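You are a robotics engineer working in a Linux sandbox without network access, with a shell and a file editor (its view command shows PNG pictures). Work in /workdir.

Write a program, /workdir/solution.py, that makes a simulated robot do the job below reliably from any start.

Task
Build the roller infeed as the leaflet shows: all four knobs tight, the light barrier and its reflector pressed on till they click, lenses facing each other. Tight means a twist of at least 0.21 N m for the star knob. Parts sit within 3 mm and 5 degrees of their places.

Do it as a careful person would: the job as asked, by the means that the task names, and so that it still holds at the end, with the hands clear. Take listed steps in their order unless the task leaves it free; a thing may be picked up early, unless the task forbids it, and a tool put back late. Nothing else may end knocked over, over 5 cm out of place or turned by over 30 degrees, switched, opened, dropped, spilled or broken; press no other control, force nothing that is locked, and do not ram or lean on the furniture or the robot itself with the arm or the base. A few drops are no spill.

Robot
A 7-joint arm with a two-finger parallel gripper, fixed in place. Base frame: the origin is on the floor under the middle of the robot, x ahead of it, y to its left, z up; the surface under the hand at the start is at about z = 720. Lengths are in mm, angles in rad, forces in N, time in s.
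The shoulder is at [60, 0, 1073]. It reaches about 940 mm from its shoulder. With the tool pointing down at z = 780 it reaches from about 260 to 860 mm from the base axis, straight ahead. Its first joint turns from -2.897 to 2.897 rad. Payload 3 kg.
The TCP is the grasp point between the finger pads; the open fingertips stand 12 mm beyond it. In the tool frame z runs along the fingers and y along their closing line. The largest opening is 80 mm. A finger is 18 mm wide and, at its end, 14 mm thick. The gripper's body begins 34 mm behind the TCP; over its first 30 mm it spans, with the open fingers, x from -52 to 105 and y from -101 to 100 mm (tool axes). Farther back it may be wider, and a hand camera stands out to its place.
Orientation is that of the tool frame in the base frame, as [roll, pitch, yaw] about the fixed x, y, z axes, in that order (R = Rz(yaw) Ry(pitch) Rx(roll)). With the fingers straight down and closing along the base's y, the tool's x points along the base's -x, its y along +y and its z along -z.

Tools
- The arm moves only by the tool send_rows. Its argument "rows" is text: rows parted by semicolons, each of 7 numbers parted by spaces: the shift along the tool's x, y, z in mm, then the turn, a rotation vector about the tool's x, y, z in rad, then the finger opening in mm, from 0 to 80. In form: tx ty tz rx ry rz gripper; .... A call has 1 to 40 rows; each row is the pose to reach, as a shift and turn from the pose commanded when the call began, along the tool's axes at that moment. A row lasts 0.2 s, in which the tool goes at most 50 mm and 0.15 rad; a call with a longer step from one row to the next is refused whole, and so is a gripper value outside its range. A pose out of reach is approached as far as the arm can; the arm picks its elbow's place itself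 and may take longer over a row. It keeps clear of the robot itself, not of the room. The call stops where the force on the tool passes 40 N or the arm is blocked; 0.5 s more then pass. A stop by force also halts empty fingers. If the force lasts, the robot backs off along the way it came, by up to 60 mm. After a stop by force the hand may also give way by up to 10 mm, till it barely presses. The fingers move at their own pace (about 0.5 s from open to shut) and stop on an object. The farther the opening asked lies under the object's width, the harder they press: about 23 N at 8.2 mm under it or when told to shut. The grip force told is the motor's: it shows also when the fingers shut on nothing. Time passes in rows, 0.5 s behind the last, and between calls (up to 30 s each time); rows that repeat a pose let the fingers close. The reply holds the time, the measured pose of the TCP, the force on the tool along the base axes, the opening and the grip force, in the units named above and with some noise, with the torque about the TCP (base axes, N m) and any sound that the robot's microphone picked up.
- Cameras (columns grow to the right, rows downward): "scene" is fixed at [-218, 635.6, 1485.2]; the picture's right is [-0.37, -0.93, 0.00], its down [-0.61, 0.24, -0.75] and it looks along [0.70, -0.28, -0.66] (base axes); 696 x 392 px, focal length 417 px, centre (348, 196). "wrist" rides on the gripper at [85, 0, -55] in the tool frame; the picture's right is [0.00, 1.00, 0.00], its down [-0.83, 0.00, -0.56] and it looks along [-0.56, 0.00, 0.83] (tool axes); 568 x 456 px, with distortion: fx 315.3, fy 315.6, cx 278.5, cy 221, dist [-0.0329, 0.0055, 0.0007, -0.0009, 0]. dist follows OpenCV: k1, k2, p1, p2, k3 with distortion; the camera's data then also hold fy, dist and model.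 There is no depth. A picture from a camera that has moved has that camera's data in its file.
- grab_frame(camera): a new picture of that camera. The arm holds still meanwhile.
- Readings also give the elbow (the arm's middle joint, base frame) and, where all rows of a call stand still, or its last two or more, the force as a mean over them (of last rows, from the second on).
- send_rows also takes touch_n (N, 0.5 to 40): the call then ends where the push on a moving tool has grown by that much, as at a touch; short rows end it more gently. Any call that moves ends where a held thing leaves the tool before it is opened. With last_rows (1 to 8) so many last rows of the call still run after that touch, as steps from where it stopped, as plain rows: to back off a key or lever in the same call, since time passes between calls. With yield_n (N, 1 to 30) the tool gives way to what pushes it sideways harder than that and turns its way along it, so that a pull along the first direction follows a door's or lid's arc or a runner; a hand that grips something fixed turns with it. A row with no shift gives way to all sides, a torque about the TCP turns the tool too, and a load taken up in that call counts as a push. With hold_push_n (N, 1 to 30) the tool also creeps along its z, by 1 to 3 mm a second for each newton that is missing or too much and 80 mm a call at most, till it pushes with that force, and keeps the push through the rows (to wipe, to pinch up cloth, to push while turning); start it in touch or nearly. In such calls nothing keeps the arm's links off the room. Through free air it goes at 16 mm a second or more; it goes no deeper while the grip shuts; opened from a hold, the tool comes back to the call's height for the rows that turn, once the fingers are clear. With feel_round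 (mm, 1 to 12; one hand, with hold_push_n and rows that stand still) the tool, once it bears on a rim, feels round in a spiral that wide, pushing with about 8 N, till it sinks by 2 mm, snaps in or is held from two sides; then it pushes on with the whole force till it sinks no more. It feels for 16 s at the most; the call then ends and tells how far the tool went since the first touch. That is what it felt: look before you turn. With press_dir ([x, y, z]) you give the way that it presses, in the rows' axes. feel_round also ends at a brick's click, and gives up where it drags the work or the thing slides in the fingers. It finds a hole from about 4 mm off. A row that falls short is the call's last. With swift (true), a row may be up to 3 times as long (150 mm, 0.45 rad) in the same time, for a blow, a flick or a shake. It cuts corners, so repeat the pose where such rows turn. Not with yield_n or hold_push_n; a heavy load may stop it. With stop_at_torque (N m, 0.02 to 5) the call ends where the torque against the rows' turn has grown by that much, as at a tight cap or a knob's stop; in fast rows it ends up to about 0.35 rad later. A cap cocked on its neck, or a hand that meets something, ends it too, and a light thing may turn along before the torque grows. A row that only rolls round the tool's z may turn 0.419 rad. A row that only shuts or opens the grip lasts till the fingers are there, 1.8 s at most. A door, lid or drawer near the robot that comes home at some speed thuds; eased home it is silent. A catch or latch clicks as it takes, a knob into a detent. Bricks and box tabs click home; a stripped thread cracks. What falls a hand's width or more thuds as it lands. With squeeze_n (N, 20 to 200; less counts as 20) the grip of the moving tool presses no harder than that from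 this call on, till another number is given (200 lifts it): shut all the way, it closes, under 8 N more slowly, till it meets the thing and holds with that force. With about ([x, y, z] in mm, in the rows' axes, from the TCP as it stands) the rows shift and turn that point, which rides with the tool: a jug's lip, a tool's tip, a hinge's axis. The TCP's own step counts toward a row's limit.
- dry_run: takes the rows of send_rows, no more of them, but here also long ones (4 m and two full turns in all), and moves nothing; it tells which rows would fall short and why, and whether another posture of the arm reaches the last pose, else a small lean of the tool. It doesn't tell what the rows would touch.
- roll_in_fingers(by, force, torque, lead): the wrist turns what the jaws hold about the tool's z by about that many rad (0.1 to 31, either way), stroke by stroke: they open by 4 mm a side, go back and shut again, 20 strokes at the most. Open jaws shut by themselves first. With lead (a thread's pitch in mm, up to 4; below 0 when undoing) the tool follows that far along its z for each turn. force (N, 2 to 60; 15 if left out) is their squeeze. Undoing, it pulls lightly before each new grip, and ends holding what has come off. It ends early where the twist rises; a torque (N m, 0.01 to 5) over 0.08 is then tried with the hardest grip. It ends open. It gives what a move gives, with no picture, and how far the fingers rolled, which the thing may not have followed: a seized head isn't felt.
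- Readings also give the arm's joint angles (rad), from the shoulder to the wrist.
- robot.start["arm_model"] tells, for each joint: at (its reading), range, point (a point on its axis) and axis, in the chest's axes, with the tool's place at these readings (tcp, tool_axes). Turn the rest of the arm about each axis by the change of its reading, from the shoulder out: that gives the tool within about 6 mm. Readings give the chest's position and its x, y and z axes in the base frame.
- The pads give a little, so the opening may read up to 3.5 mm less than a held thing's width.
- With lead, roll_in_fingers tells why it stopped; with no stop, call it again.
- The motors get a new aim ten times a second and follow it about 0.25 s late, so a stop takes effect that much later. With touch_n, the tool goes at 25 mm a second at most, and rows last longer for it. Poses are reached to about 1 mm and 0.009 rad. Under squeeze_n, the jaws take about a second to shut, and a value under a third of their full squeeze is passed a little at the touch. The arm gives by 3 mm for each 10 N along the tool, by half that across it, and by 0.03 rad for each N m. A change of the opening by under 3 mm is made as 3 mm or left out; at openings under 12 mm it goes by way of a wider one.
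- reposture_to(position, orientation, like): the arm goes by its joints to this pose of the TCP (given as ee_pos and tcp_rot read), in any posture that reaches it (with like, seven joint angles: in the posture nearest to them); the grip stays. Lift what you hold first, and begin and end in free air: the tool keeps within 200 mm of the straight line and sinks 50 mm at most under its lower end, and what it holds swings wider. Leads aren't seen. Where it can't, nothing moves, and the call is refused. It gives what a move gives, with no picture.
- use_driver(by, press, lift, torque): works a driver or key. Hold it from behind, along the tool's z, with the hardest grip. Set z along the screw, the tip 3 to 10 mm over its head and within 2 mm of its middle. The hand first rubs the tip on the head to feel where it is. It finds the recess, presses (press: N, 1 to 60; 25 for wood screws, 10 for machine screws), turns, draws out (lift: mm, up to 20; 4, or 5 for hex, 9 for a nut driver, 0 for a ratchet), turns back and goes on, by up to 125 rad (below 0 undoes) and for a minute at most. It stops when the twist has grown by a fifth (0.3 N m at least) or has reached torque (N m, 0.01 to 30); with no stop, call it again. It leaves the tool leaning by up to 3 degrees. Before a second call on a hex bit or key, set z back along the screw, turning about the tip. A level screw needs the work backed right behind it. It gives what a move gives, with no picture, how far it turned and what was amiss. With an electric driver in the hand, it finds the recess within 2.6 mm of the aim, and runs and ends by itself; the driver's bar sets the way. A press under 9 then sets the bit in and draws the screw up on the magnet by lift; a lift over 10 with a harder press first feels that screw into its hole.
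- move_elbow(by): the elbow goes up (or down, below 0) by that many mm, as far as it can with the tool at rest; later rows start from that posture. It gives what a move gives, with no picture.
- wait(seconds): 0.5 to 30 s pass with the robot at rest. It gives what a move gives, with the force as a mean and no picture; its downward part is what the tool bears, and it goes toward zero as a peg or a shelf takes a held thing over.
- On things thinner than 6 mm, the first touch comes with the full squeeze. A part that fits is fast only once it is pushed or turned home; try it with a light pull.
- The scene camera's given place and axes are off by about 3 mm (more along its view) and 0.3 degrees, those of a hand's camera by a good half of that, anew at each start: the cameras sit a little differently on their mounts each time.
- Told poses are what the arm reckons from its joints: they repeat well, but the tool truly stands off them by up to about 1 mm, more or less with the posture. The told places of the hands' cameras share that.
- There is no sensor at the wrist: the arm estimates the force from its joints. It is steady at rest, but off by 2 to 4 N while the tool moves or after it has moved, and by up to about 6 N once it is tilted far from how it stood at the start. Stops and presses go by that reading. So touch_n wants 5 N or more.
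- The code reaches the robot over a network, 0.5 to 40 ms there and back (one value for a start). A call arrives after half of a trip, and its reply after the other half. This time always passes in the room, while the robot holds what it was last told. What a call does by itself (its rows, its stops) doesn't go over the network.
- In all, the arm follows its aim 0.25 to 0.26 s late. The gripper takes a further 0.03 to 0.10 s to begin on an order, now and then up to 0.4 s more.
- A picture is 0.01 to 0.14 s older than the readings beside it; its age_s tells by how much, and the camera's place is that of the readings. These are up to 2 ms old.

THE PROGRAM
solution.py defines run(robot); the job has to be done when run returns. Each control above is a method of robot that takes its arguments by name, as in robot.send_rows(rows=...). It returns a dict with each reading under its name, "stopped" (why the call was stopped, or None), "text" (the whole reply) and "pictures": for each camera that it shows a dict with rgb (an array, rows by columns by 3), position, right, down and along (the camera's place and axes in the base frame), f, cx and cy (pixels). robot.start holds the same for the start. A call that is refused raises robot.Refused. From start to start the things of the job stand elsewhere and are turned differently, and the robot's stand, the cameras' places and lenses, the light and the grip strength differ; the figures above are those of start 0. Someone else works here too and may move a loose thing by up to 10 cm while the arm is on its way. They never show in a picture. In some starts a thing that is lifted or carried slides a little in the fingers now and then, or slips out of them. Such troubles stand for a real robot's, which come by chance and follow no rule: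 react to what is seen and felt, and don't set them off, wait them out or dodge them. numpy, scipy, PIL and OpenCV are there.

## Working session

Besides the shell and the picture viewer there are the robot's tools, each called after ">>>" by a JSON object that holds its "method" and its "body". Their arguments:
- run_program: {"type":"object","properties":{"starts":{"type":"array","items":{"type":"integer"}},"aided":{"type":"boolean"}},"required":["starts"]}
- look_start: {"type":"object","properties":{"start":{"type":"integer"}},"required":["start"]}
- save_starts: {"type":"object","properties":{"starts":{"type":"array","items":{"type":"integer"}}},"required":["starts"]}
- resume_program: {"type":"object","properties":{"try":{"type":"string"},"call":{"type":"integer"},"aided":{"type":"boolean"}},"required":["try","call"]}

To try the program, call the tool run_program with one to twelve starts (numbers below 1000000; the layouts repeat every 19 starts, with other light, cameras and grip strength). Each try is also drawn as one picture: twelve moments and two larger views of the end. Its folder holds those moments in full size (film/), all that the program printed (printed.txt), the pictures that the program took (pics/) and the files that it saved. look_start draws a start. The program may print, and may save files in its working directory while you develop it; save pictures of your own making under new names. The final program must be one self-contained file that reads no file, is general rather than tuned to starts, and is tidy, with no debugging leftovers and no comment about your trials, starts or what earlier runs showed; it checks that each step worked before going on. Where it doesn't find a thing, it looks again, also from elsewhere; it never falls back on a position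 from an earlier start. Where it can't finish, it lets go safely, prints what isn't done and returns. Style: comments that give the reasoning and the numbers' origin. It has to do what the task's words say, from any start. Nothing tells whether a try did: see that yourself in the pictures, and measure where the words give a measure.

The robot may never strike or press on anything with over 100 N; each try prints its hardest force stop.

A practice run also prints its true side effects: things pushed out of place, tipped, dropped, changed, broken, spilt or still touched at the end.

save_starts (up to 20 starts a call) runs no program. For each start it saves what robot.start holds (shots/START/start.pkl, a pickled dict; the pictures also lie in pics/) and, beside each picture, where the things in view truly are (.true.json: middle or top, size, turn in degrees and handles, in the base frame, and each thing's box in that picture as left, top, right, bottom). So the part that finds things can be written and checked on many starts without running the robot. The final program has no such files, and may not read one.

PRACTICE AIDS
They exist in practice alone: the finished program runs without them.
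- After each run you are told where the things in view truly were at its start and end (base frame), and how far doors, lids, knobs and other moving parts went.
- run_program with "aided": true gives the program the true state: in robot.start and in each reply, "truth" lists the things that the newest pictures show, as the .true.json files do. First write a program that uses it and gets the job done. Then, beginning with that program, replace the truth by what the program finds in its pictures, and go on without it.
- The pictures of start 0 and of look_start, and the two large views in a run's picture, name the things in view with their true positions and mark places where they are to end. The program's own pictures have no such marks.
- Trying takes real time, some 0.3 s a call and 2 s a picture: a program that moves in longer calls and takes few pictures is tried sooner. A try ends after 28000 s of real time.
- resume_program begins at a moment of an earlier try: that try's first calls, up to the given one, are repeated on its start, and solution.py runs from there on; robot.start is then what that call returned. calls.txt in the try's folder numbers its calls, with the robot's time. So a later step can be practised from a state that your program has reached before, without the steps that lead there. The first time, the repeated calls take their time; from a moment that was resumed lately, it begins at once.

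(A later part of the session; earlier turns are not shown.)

View /workdir/v/a.png

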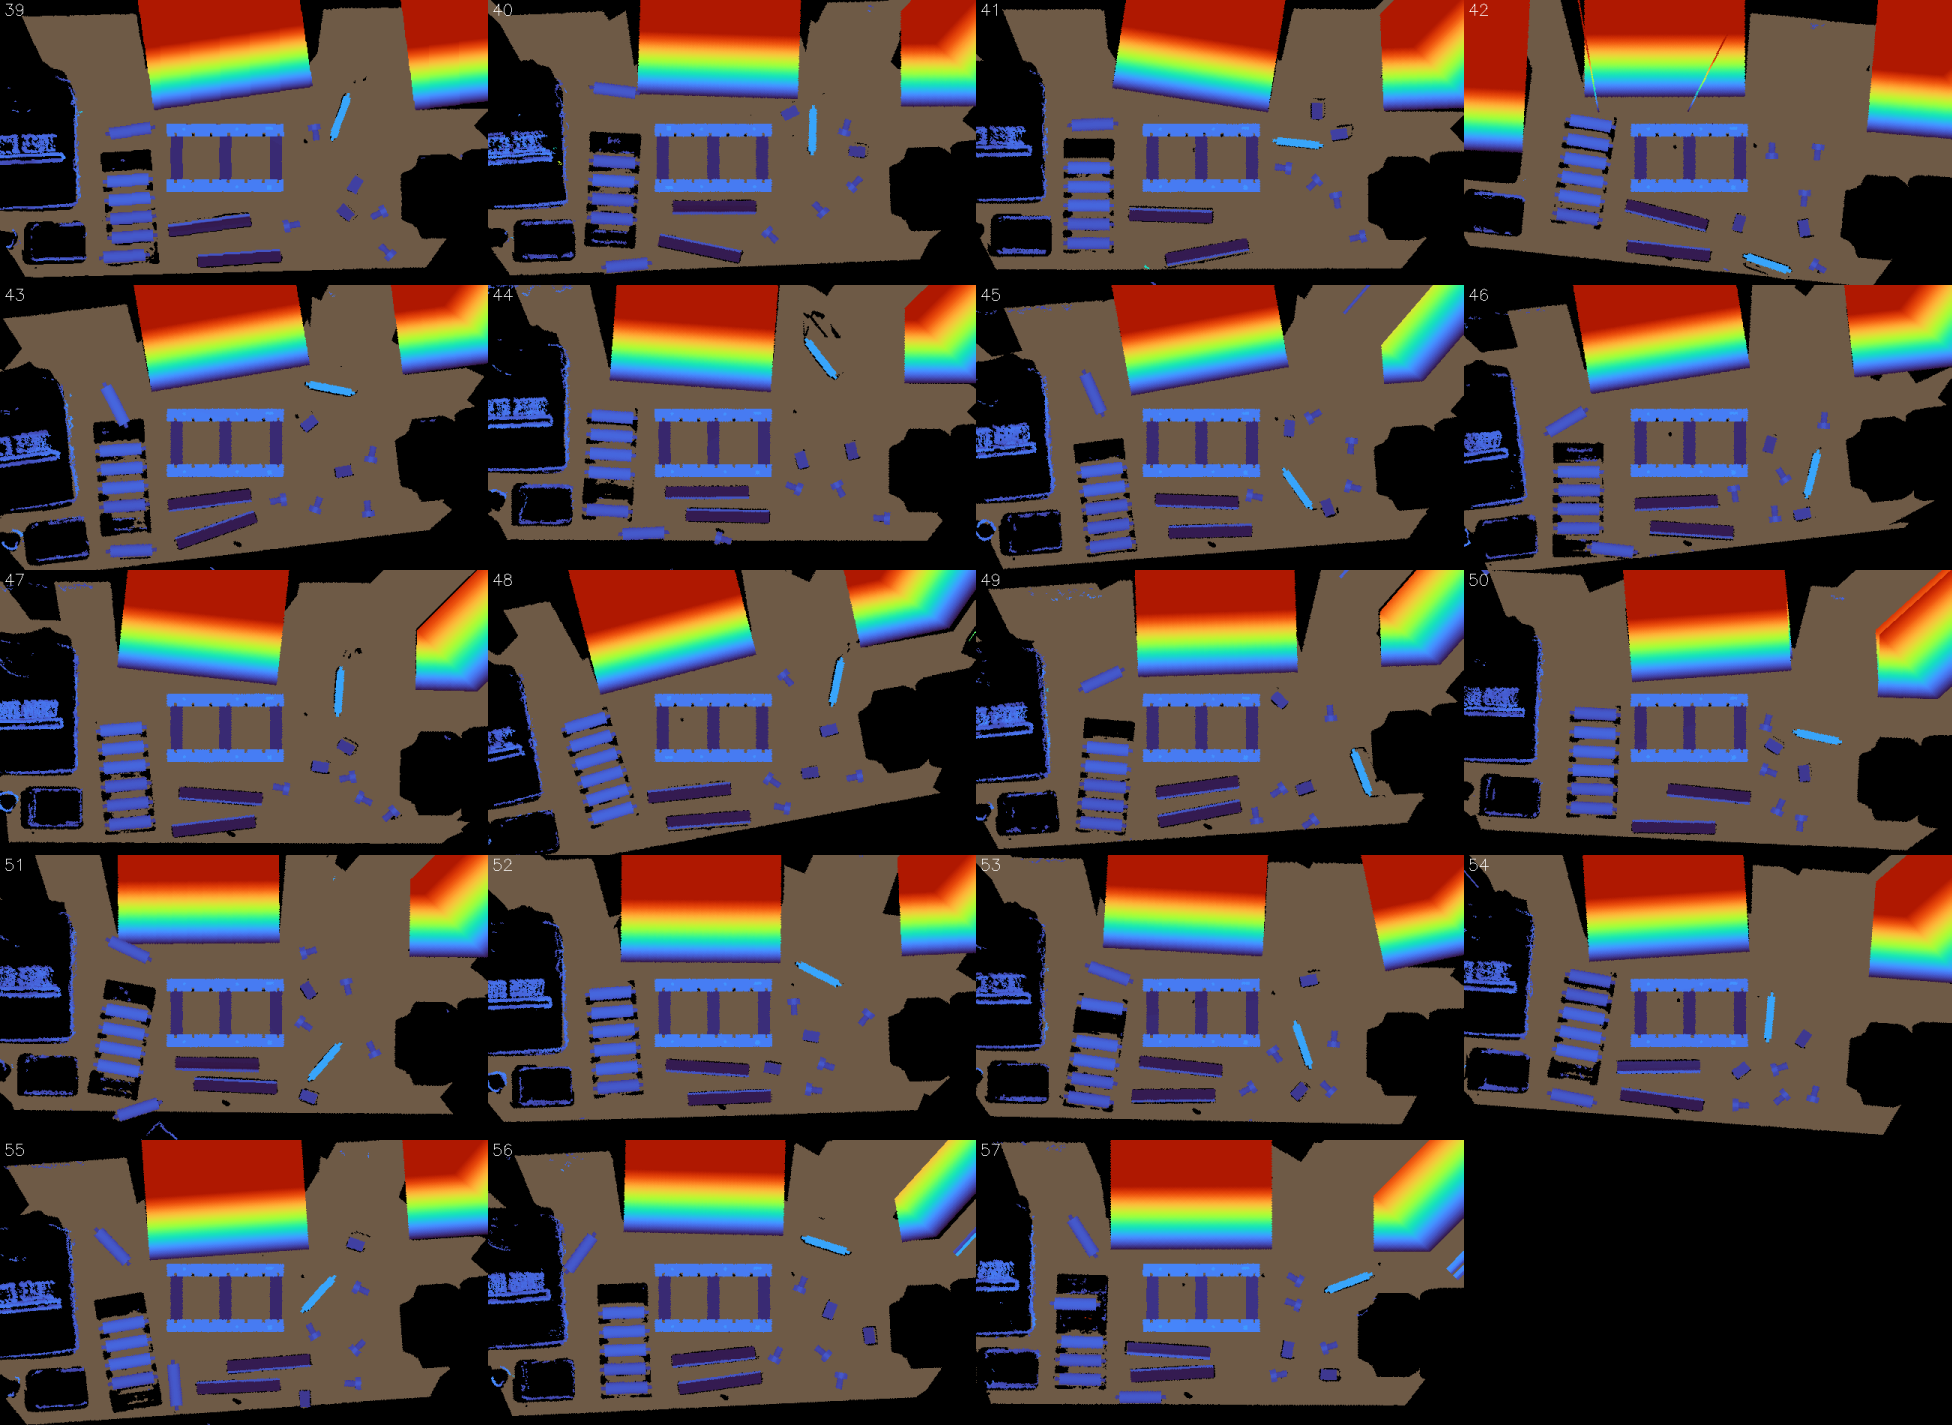

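```bash
cd /workdir; ls -la src dev; wc -l src/*.py; cat src/10_head.py src/20_shapes.py src/25_parts.py
```

```text
dev:
total 216
drwxr-xr-x  2 agent agent 4096 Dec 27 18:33 .
drwxr-xr-x 11 agent agent 4096 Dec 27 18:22 ..
-rw-r--r--  1 agent agent 2156 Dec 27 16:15 dims.py
-rw-r--r--  1 agent agent  784 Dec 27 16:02 e1.py
-rw-r--r--  1 agent agent  840 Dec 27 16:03 e2.py
-rw-r--r--  1 agent agent  753 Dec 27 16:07 e3.py
-rw-r--r--  1 agent agent  974 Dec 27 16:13 e4.py
-rw-r--r--  1 agent agent  561 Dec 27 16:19 e5.py
-rw-r--r--  1 agent agent 2104 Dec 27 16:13 explib.py
-rw-r--r--  1 agent agent 1310 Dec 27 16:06 geo.py
-rw-r--r--  1 agent agent 7664 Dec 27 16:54 h0.py
-rw-r--r--  1 agent agent 1189 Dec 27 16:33 k1.py
-rwxr-xr-x  1 agent agent  253 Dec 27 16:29 lg.sh
-rw-r--r--  1 agent agent  847 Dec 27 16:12 lib.py
-rw-r--r--  1 agent agent 1795 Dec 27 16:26 m1.py
-rw-r--r--  1 agent agent 1225 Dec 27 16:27 m2.py
-rw-r--r--  1 agent agent  763 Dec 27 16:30 m3.py
-rw-r--r--  1 agent agent 1270 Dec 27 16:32 m4.py
-rw-r--r--  1 agent agent 1322 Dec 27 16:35 m5.py
-rw-r--r--  1 agent agent  266 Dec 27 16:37 m6.py
-rw-r--r--  1 agent agent  603 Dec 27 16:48 m7.py
-rw-r--r--  1 agent agent 1253 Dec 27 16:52 m8.py
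-rw-r--r--  1 agent agent  968 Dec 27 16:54 m9.py
-rwxr-xr-x  1 agent agent  112 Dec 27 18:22 mk.sh
-rw-r--r--  1 agent agent  779 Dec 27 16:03 mont.py
-rw-r--r--  1 agent agent  849 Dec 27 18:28 rp.py
-rw-r--r--  1 agent agent 1095 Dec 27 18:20 sv.py
-rw-r--r--  1 agent agent 2135 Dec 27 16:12 t1.py
-rw-r--r--  1 agent agent  402 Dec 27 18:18 t10.py
-rw-r--r--  1 agent agent 1203 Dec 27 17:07 t11.py
-rw-r--r--  1 agent agent  646 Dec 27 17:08 t12.py
-rw-r--r--  1 agent agent 1598 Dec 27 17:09 t13.py
-rw-r--r--  1 agent agent  778 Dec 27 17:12 t14.py
-rw-r--r--  1 agent agent  721 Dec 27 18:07 t15.py
-rw-r--r--  1 agent agent 1149 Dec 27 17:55 t16.py
-rw-r--r--  1 agent agent  496 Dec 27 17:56 t17.py
-rw-r--r--  1 agent agent 1059 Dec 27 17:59 t18.py
-rw-r--r--  1 agent agent  709 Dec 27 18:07 t19.py
-rw-r--r--  1 agent agent  370 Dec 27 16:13 t2.py
-rw-r--r--  1 agent agent  711 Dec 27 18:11 t20.py
-rw-r--r--  1 agent agent 1378 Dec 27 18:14 t21.py
-rw-r--r--  1 agent agent 2893 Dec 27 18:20 t22.py
-rw-r--r--  1 agent agent  951 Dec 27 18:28 t23.py
-rw-r--r--  1 agent agent  416 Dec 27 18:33 t24.py
-rw-r--r--  1 agent agent 1641 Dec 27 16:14 t3.py
-rw-r--r--  1 agent agent 1900 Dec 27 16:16 t4.py
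-rw-r--r--  1 agent agent 2175 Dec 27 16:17 t5.py
-rw-r--r--  1 agent agent  230 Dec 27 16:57 t6.py
-rw-r--r--  1 agent agent 1125 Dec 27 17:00 t7.py
-rw-r--r--  1 agent agent  647 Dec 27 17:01 t8.py
-rw-r--r--  1 agent agent  870 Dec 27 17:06 t9.py
-rw-r--r--  1 agent agent  483 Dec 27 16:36 vv.py
-rw-r--r--  1 agent agent  821 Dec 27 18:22 x_survey.py

src:
total 84
drwxr-xr-x  2 agent agent  4096 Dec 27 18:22 .
drwxr-xr-x 11 agent agent  4096 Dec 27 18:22 ..
-rw-r--r--  1 agent agent  2164 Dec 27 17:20 10_head.py
-rw-r--r--  1 agent agent  7661 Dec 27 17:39 20_shapes.py
-rw-r--r--  1 agent agent  7973 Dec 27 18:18 25_parts.py
-rw-r--r--  1 agent agent 11285 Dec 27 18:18 30_vision.py
-rw-r--r--  1 agent agent 10869 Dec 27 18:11 35_search.py
-rw-r--r--  1 agent agent  5107 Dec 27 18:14 38_relief.py
-rw-r--r--  1 agent agent  8069 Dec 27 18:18 40_arm.py
-rw-r--r--  1 agent agent  7119 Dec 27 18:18 45_plan.py
-rw-r--r--  1 agent agent  6905 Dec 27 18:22 50_bench.py
   90 src/10_head.py
  153 src/20_shapes.py
  139 src/25_parts.py
  233 src/30_vision.py
  219 src/35_search.py
   97 src/38_relief.py
  172 src/40_arm.py
  134 src/45_plan.py
  137 src/50_bench.py
 1374 total
import collections
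import functools
import itertools

import cv2
import numpy as np
from scipy import ndimage
from scipy.spatial.transform import Rotation

# ---------------------------------------------------------------------------
# Poses: 4 x 4 matrices, lengths in mm.
# ---------------------------------------------------------------------------

X, Y, Z = np.eye(3)
QUARTER, HALF = np.pi / 2, np.pi  # of a turn
TABLE = 720.0  # height of the bench top, from the task
SHOULDER = np.array([60.0, 0.0, 1073.0])  # from the task


def unit(v):
    v = np.asarray(v, float)
    return v / np.maximum(np.linalg.norm(v, axis=-1, keepdims=True), 1e-9)


def pose(place=(0, 0, 0), axes=np.eye(3)):
    T = np.eye(4)
    T[:3, :3], T[:3, 3] = axes, place
    return T


def shift(x=0.0, y=0.0, z=0.0):
    return pose((x, y, z))


def turn(vector):
    return pose(axes=Rotation.from_rotvec(np.asarray(vector, float)).as_matrix())


def turn_of(T):
    return Rotation.from_matrix(T[:3, :3]).as_rotvec()


def inverse(T):
    return pose(-T[:3, :3].T @ T[:3, 3], T[:3, :3].T)


def apply(T, points):
    return np.asarray(points, float) @ T[:3, :3].T + T[:3, 3]


def nudge(six):
    """The small move given by a shift and a rotation vector."""
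    return shift(*six[:3]) @ turn(six[3:])


def six_of(T):
    return np.r_[T[:3, 3], turn_of(T)]


def turned_about(T, point, vector):
    """T after a turn about a point, both given in the base frame."""
    return shift(*point) @ turn(vector) @ shift(*-np.asarray(point)) @ T


def bearing(v):
    return float(np.arctan2(v[1], v[0]))


def wrap(angle):
    return (angle + np.pi) % (2 * np.pi) - np.pi


def angle_between(a, b):
    return float(np.arccos(np.clip(unit(a) @ unit(b), -1, 1)))


def spaced(a, b, pitch):
    """Even steps from a to b, both included, none longer than the pitch."""
    return np.linspace(a, b, int(np.ceil(np.linalg.norm(np.subtract(b, a)) / pitch)) + 1)


def level(T):
    """The pose on the bench top under T, with T's heading."""
    return shift(T[0, 3], T[1, 3], TABLE) @ turn(Z * bearing(T[:3, 0]))


def cross2(a, b):
    return a[..., 0] * b[..., 1] - a[..., 1] * b[..., 0]


# ---------------------------------------------------------------------------
# Shapes. Every part is a few prisms, which give its edges, outline and bulk.
# ---------------------------------------------------------------------------

ALONG = {"z": np.eye(4),                         # outline in (x, y)
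         "x": pose(axes=np.c_[Y, Z, X]),         # outline in (y, z)
         "y": pose(axes=np.c_[Z, X, Y])}         # outline in (z, x)


class Prism:
    """An outline drawn out from lo to hi along one of the part's axes.

    `edges` names those worth fitting: the "lo" rim, the "hi" rim and the "side" edges.
    A prism that isn't `solid` (a hole's rim) hides nothing.
    """

    def __init__(self, outline, lo, hi, along="z", edges="lo hi side", solid=True):
        xy = np.asarray(outline, float)
        if cross2(xy, np.roll(xy, -1, 0)).sum() < 0:
            xy = xy[::-1]
        self.xy, self.run = xy, np.roll(xy, -1, 0) - xy
        self.lo, self.hi, self.solid, self.T = lo, hi, solid, ALONG[along]
        count, axes = len(xy), self.T[:3, :3]
        self.low, self.high = (np.c_[xy, np.full(count, h)] @ axes.T for h in (lo, hi))
        side = unit(np.c_[self.run[:, 1], -self.run[:, 0], np.zeros(count)]) @ axes.T
        up, before = np.tile(axes[:, 2], (count, 1)), np.roll(side, 1, 0)
        # Facets that meet at under 45 degrees stand for a curve: they show only as its outline.
        sharp = (side * before).sum(1) < 0.7
        always = np.ones(count, bool)
        kinds = {"lo": (self.low, np.roll(self.low, -1, 0), side, -up, always),
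                 "hi": (self.high, np.roll(self.high, -1, 0), side, up, always),
                 "side": (self.low, self.high, side, before, sharp)}
        self.edges = [kinds[name] for name in edges.split()]

    def covers(self, xy):
        """Whether points lie within the outline (by counting crossings)."""
        rise = xy[:, None, 1] - self.xy[:, 1]
        share = rise / np.where(self.run[:, 1] == 0, 1e-12, self.run[:, 1])
        spans = (rise < 0) != (rise < self.run[:, 1])
        return (spans & (xy[:, None, 0] < self.xy[:, 0] + share * self.run[:, 0])).sum(1) % 2 == 1

    def hides(self, points, eye):
        """Whether the prism stands between the points and the eye."""
        p, d = points @ self.T[:3, :3], (eye - points) @ self.T[:3, :3]
        to = self.xy - p[:, None, :2]
        slant = cross2(d[:, None, :2], self.run) + 1e-12
        t, share = cross2(to, self.run) / slant, cross2(to, d[:, None, :2]) / slant
        height = p[:, None, 2] + t * d[:, None, 2]
        hit = ((t > 0) & (t < 1) & (share >= 0) & (share <= 1)
               & (height > self.lo) & (height < self.hi)).any(1)
        for cap in (self.lo, self.hi):
            t = (cap - p[:, 2]) / (d[:, 2] + 1e-12)
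            hit |= (t > 0) & (t < 1) & self.covers(p[:, :2] + t[:, None] * d[:, :2])
        return hit

    def distance(self, points):
        """Distance from the prism's surface, below zero inside."""
        p = points @ self.T[:3, :3]
        to = p[:, None, :2] - self.xy
        share = np.clip((to * self.run).sum(2) / (self.run ** 2).sum(1), 0, 1)
        across = np.linalg.norm(to - share[..., None] * self.run, axis=2).min(1)
        across = np.where(self.covers(p[:, :2]), -across, across)
        along = np.maximum(self.lo - p[:, 2], p[:, 2] - self.hi)
        outside = np.hypot(np.maximum(across, 0), np.maximum(along, 0))
        return outside + np.minimum(np.maximum(across, along), 0)

    def skin(self, pitch):
        """Points all over the surface, no farther apart than the pitch."""
        rim = np.vstack([spaced(a, a + run, pitch)[:-1] for a, run in zip(self.xy, self.run)])
        cap = np.array(list(itertools.product(*(spaced(a.min(), a.max(), pitch) for a in self.xy.T))))
        cap = cap[self.covers(cap)]
        layers = [*((rim, h) for h in spaced(self.lo, self.hi, pitch)), (cap, self.lo), (cap, self.hi)]
        return apply(self.T, np.vstack([np.c_[xy, np.full(len(xy), h)] for xy, h in layers]))


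def rectangle(a0, a1, b0, b1):
    return [(a0, b0), (a1, b0), (a1, b1), (a0, b1)]


def circle(radius, a=0.0, b=0.0, facets=36):
    angle = np.arange(facets) * 2 * np.pi / facets
    return np.c_[a + radius * np.cos(angle), b + radius * np.sin(angle)]


def box(x0, x1, y0, y1, z0, z1, **options):
    return Prism(rectangle(x0, x1, y0, y1), z0, z1, **options)


class Shape:
    """A part's prisms and the name of its colour (see COLOURS)."""

    def __init__(self, colour, *prisms, middle=None):
        self.colour = colour
        self.solids = [p for p in prisms if p.solid]
        self.corners = np.vstack([np.r_[p.low, p.high] for p in self.solids])
        self.middle = (self.corners.min(0) + self.corners.max(0)) / 2 if middle is None else np.array(middle)
        self.radius = np.linalg.norm(self.corners - self.middle, axis=1).max()
        groups = [group for p in prisms for group in p.edges]
        self.edges = [np.concatenate(column) for column in zip(*groups)]

    def hides(self, points, eye):
        hit = np.zeros(len(points), bool)
        ray = unit(eye - points)
        near = np.linalg.norm(np.cross(self.middle - points, ray), axis=1) < self.radius
        for prism in self.solids if near.any() else ():
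            hit[near] |= prism.hides(points[near], eye)
        return hit

    def distance(self, points):
        return np.min([p.distance(points) for p in self.solids], axis=0)

    def apart(self, T, U):
        """How far the shape at T sticks out of the shape at U."""
        return self.distance(apply(inverse(U) @ T, self.corners[::len(self.corners) // 48 + 1])).max()

    def overlaps(self, T, other, U):
        """Whether the shape at T shares a good part of its bulk with another at U."""
        points = apply(inverse(U) @ T, self.probes[0])
        near = ((points > other.corners.min(0) - 1) & (points < other.corners.max(0) + 1)).all(1)
        return near.mean() > 0.12 and (other.distance(points[near]) < 0.5).sum() > 0.12 * len(points)

    @functools.cache
    def skin(self, pitch):
        return np.vstack([p.skin(pitch) for p in self.solids])

    def probes(self):
        """Random points in the shape and in a shell round it, to compare with what is seen."""
        low, high = self.corners.min(0) - 8, self.corners.max(0) + 8
        points = np.random.default_rng(0).uniform(low, high, (6000, 3))
        distance = self.distance(points)
        return points[distance < -0.5][:80], points[(distance > 3) & (distance < 8)][:160]

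    def edge_points(self, eye, step):
        """Points on the edges that the eye sees, with each edge's direction and outward side."""
        a, b, one, other, sharp = self.edges
        sees_one, sees_other = (((eye - a) * n).sum(1) > 0 for n in (one, other))
        keep = (sees_one != sees_other) | (sees_one & sharp)
        a, run, out = a[keep], (b - a)[keep], unit(one + other)[keep]
        # Even spacing along all the edges, end to end.
        length = np.linalg.norm(run, axis=1)
        ends = np.cumsum(length)
        at = np.arange(step / 2, ends[-1], step) if len(ends) else np.zeros(0)
        k = np.searchsorted(ends, at)
        back = ends[k] - at
        points = a[k] + run[k] * (1 - back / length[k])[:, None]
        # Corners are rounded in the pictures: stay off the ends of straight edges.
        margin = np.where(length[k] > 5, np.minimum(step / 2, length[k] / 4), 0)
        good = (back >= margin) & (length[k] - back >= margin)
        good &= ~self.hides(points + 0.15 * out[k], eye)
        return points[good], unit(run[k])[good], out[k][good]


# ---------------------------------------------------------------------------
# The kit. Its sizes come from fitting these shapes to close wrist pictures;
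# where each part goes is what the leaflet shows.
# ---------------------------------------------------------------------------

# The frame: origin on the bench under its middle, x toward the end stop, -y the label's side.
BEAM_TOP = 46.0
SLOTS = -133.0 + 47.0 * np.arange(6)
GROOVE = 141.0
STUDS = [(x, y) for y in (77.0, -77.0) for x in (-109.5, 31.5)]
PEG_X, PEG_Y = 118.0, 79.0  # the square peg is at -y, the flat one at +y
LENS_HEIGHT = 29.0  # over the foot of the light barrier and of the reflector


def frame_shape():
    inner, outer, end, notch_end = 58.1, 89.75, 154.85, 67.55
    beam = [(end, inner), (end, outer), (-end, outer), (-end, inner)]
    for x, half in [*((x, 4.75) for x in SLOTS), (GROOVE, 3.7)]:
        beam += [(x - half, inner), (x - half, notch_end), (x + half, notch_end), (x + half, inner)]
    beams = [Prism(np.array(beam) * [1, side], 0, BEAM_TOP, edges="hi") for side in (1, -1)]
    bars = [box(x - 15, x + 15, -inner, inner, 0, 10, edges="") for x in (-130, 0, 135)]
    studs = [Prism(circle(3, x, y, 12), BEAM_TOP, BEAM_TOP + 10.5, edges="") for x, y in STUDS]
    pegs = [box(PEG_X - a, PEG_X + a, y - b, y + b, BEAM_TOP, BEAM_TOP + 11, edges="")
            for y, a, b in ((-PEG_Y, 4.6, 4.6), (PEG_Y, 9, 2.5))]
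    return Shape("metal", *beams, *bars, *studs, *pegs)


FRAME = frame_shape()

# How a part can lie on the bench, and how often it must then be set down anew before the hand
# can take it the way that it is mounted.
Rest = collections.namedtuple("Rest", "pose stops")
# The middle between the pads, the line along which the jaws close, the width there, a cost for
# choosing it, and how far the TCP stays short of that middle at least.
Pinch = collections.namedtuple("Pinch", "point across width cost short", defaults=[0])


class Kind:
    """A kind of part. Its own z points up once it is mounted.

    rests:  (rotation vector, stops) for each way to lie, and optionally the height of what it lies on
    twins:  rotation vectors that leave the part as it is
    alike:  more that leave only its outline as it is
    lean:   how far the tool may lean while it mounts the part
    rise:   how far over its seat the part is clear of the frame
    """

    def __init__(self, name, count, shape, rests, pinches, lean, rise, twins=(), alike=()):
        self.name, self.count, self.shape, self.lean, self.rise = name, count, shape, lean, rise
        self.pinches = [Pinch(*p) for p in pinches]
        self.twins = [turned_about(np.eye(4), shape.middle, v) for v in (0 * Z, *twins)]
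        self.alike = self.twins + [turned_about(np.eye(4), shape.middle, v) for v in alike]
        self.rests, self.looks = [], []
        for vector, stops, *raised in rests:
            T = turn(vector) @ shift(*-shape.middle)
            T = shift(z=sum(raised) - apply(T, shape.corners)[:, 2].min()) @ T
            if not raised:
                self.rests.append(Rest(T, stops))
            if not any(np.allclose((T @ a)[2], U[2]) for a in self.alike for U in self.looks):
                self.looks.append(T)

    def snapped(self, T):
        """The pose T made level, if it is nearly one of the ways to lie; and whether it is."""
        if self is ROLLER:  # its spin means nothing: take the one with x level
            across = unit(np.cross(T[:3, 1], Z))
            T = pose(T[:3, 3], np.c_[across, T[:3, 1], np.cross(across, T[:3, 1])])
        middle, best = apply(T, self.shape.middle), (1.0, T)
        for rest, a in itertools.product(self.looks, self.alike):
            up = T[:3, :3] @ (rest @ a)[2, :3]
            tilt, drop = angle_between(up, Z), middle[2] - TABLE - apply(rest, self.shape.middle)[2]
            if np.hypot(tilt / 0.1, drop / 6) < best[0]:
                U = shift(z=-drop) @ turned_about(T, middle, unit(np.cross(up, Z)) * tilt)
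                best = (np.hypot(tilt / 0.1, drop / 6), U)
        return best[1], best[0] < 1


def star_outline():
    angle = np.arange(40) * 2 * np.pi / 40
    return (14 + 2.5 * np.cos(5 * angle))[:, None] * np.c_[-np.sin(angle), np.cos(angle)]


def sensor_kind(name, colour, width, depth):
    """A box that looks along its +y and has its socket in its foot."""
    return Kind(name, 1, Shape(colour, box(-width / 2, width / 2, -depth / 2, depth / 2, 0, 41.5)),
                rests=[(0 * X, 0), *((QUARTER * v, 1) for v in (X, -X, Y, -Y)), (HALF * X, 2)],
                pinches=[((0, 0, z), across, w, cost + (z < 20))
                         for z in (33.5, 8) for across, w, cost in ((X, width, 0), (Y, depth, 0.5))],
                lean=0.03, rise=11, alike=HALF * np.eye(3))


# Origin at its middle, y along the axle. On their board the rollers lie 6 mm higher, and the
# fingertips clear its ribs with the TCP 4 mm over the axle.
ROLLER = Kind("roller", 6,
              Shape("metal", Prism(circle(15), -54.4, 54.4, "y"), Prism(circle(3.9, facets=24), -66.4, 66.4, "y")),
              rests=[(0 * X, 0), (0 * X, 0, 6)],
              pinches=[((0, y, 0), X, 30, abs(y) / 30, 4) for y in (0, 22, -22)],
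              lean=0.6, rise=24, twins=[HALF * Z])
# The others have their origin under the middle of the face that they stand on when mounted.
STOP = Kind("end stop", 1,
            Shape("yellow", Prism([(8.9, 55.3), (2.9, 55.3), (2.9, 66), (-2.9, 66), (-2.9, 55.3), (-8.9, 55.3),
                                   (-8.9, -55.3), (-2.9, -55.3), (-2.9, -66), (2.9, -66), (2.9, -55.3),
                                   (8.9, -55.3)], 0, 65)),
            rests=[(0 * X, 0), (QUARTER * X, 1), (QUARTER * Y, 2)],
            pinches=[*(((0, y, z), X, 17.8, abs(y) / 60) for y in (0, 22, -22, 44, -44) for z in (53, 12)),
                     *(((0, y, 32.5), Z, 65, 1) for y in (0, 42, -42))],
            lean=0.6, rise=34, twins=HALF * np.eye(3))
# An angle along x with its upright flange at -y, and two holes for the studs.
RAIL = Kind("guide rail", 2,
            Shape("green", Prism([(-15.8, 0), (15.8, 0), (15.8, 4), (-12, 4), (-12, 28), (-15.8, 28)],
                                 -109.6, 109.6, "x"),
                  *(Prism(circle(3.7, x, 3, 16), 0, 4, edges="hi", solid=False) for x in (-70.5, 70.5))),
            rests=[(0 * X, 0), (QUARTER * X, 9)],
            pinches=[((x, -13.9, 20), Y, 3.8, abs(x) / 40) for x in (0, 30, -30)],
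            lean=0.45, rise=11)
# It lies on two lobes of its star, level or with its stem on the bench too. Jaws that close
# square to a lobe meet it evenly from both sides.
KNOB = Kind("star knob", 4,
            Shape("black", Prism(circle(7.6), 0, 12, edges="lo side"), Prism(circle(7.1), 12, 28.3, edges="side"),
                  Prism(star_outline(), 28.3, 41.5), middle=(0, 0, 20.75)),
            rests=[(0 * X, 0), (QUARTER * X, 1), ((QUARTER - 0.21) * X, 1), (HALF * X, 2)],
            pinches=[((0, 0, z), turn(Z * k * HALF / 5)[:3, 0], width, cost, short)
                     for z, width, cost, short in ((35, 31, 0, 4), (8, 15.2, 1, 0)) for k in range(5)],
            lean=0.03, rise=7, twins=[Z * k * 2 * HALF / 5 for k in range(1, 5)])
REFLECTOR = sensor_kind("reflector", "red", 25.7, 15.6)
BARRIER = sensor_kind("light barrier", "blue", 25.6, 19.8)
KINDS = (ROLLER, STOP, RAIL, KNOB, REFLECTOR, BARRIER)

# The seats in the frame's axes, in the leaflet's order. The rails' flanges face the rollers, and
# the lenses face each other.
Seat = collections.namedtuple("Seat", "kind pose")
SEATS = [*(Seat(ROLLER, shift(x, 0, 37)) for x in SLOTS),
         Seat(STOP, shift(GROOVE, 0, 12)),
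         Seat(RAIL, shift(-39, 74, BEAM_TOP)),
         Seat(RAIL, shift(-39, -74, BEAM_TOP) @ turn(HALF * Z)),
         *(Seat(KNOB, shift(x, y, BEAM_TOP + 4)) for x, y in STUDS),
         Seat(REFLECTOR, shift(PEG_X, PEG_Y, BEAM_TOP) @ turn(HALF * Z)),
         Seat(BARRIER, shift(PEG_X, -PEG_Y, BEAM_TOP))]
```

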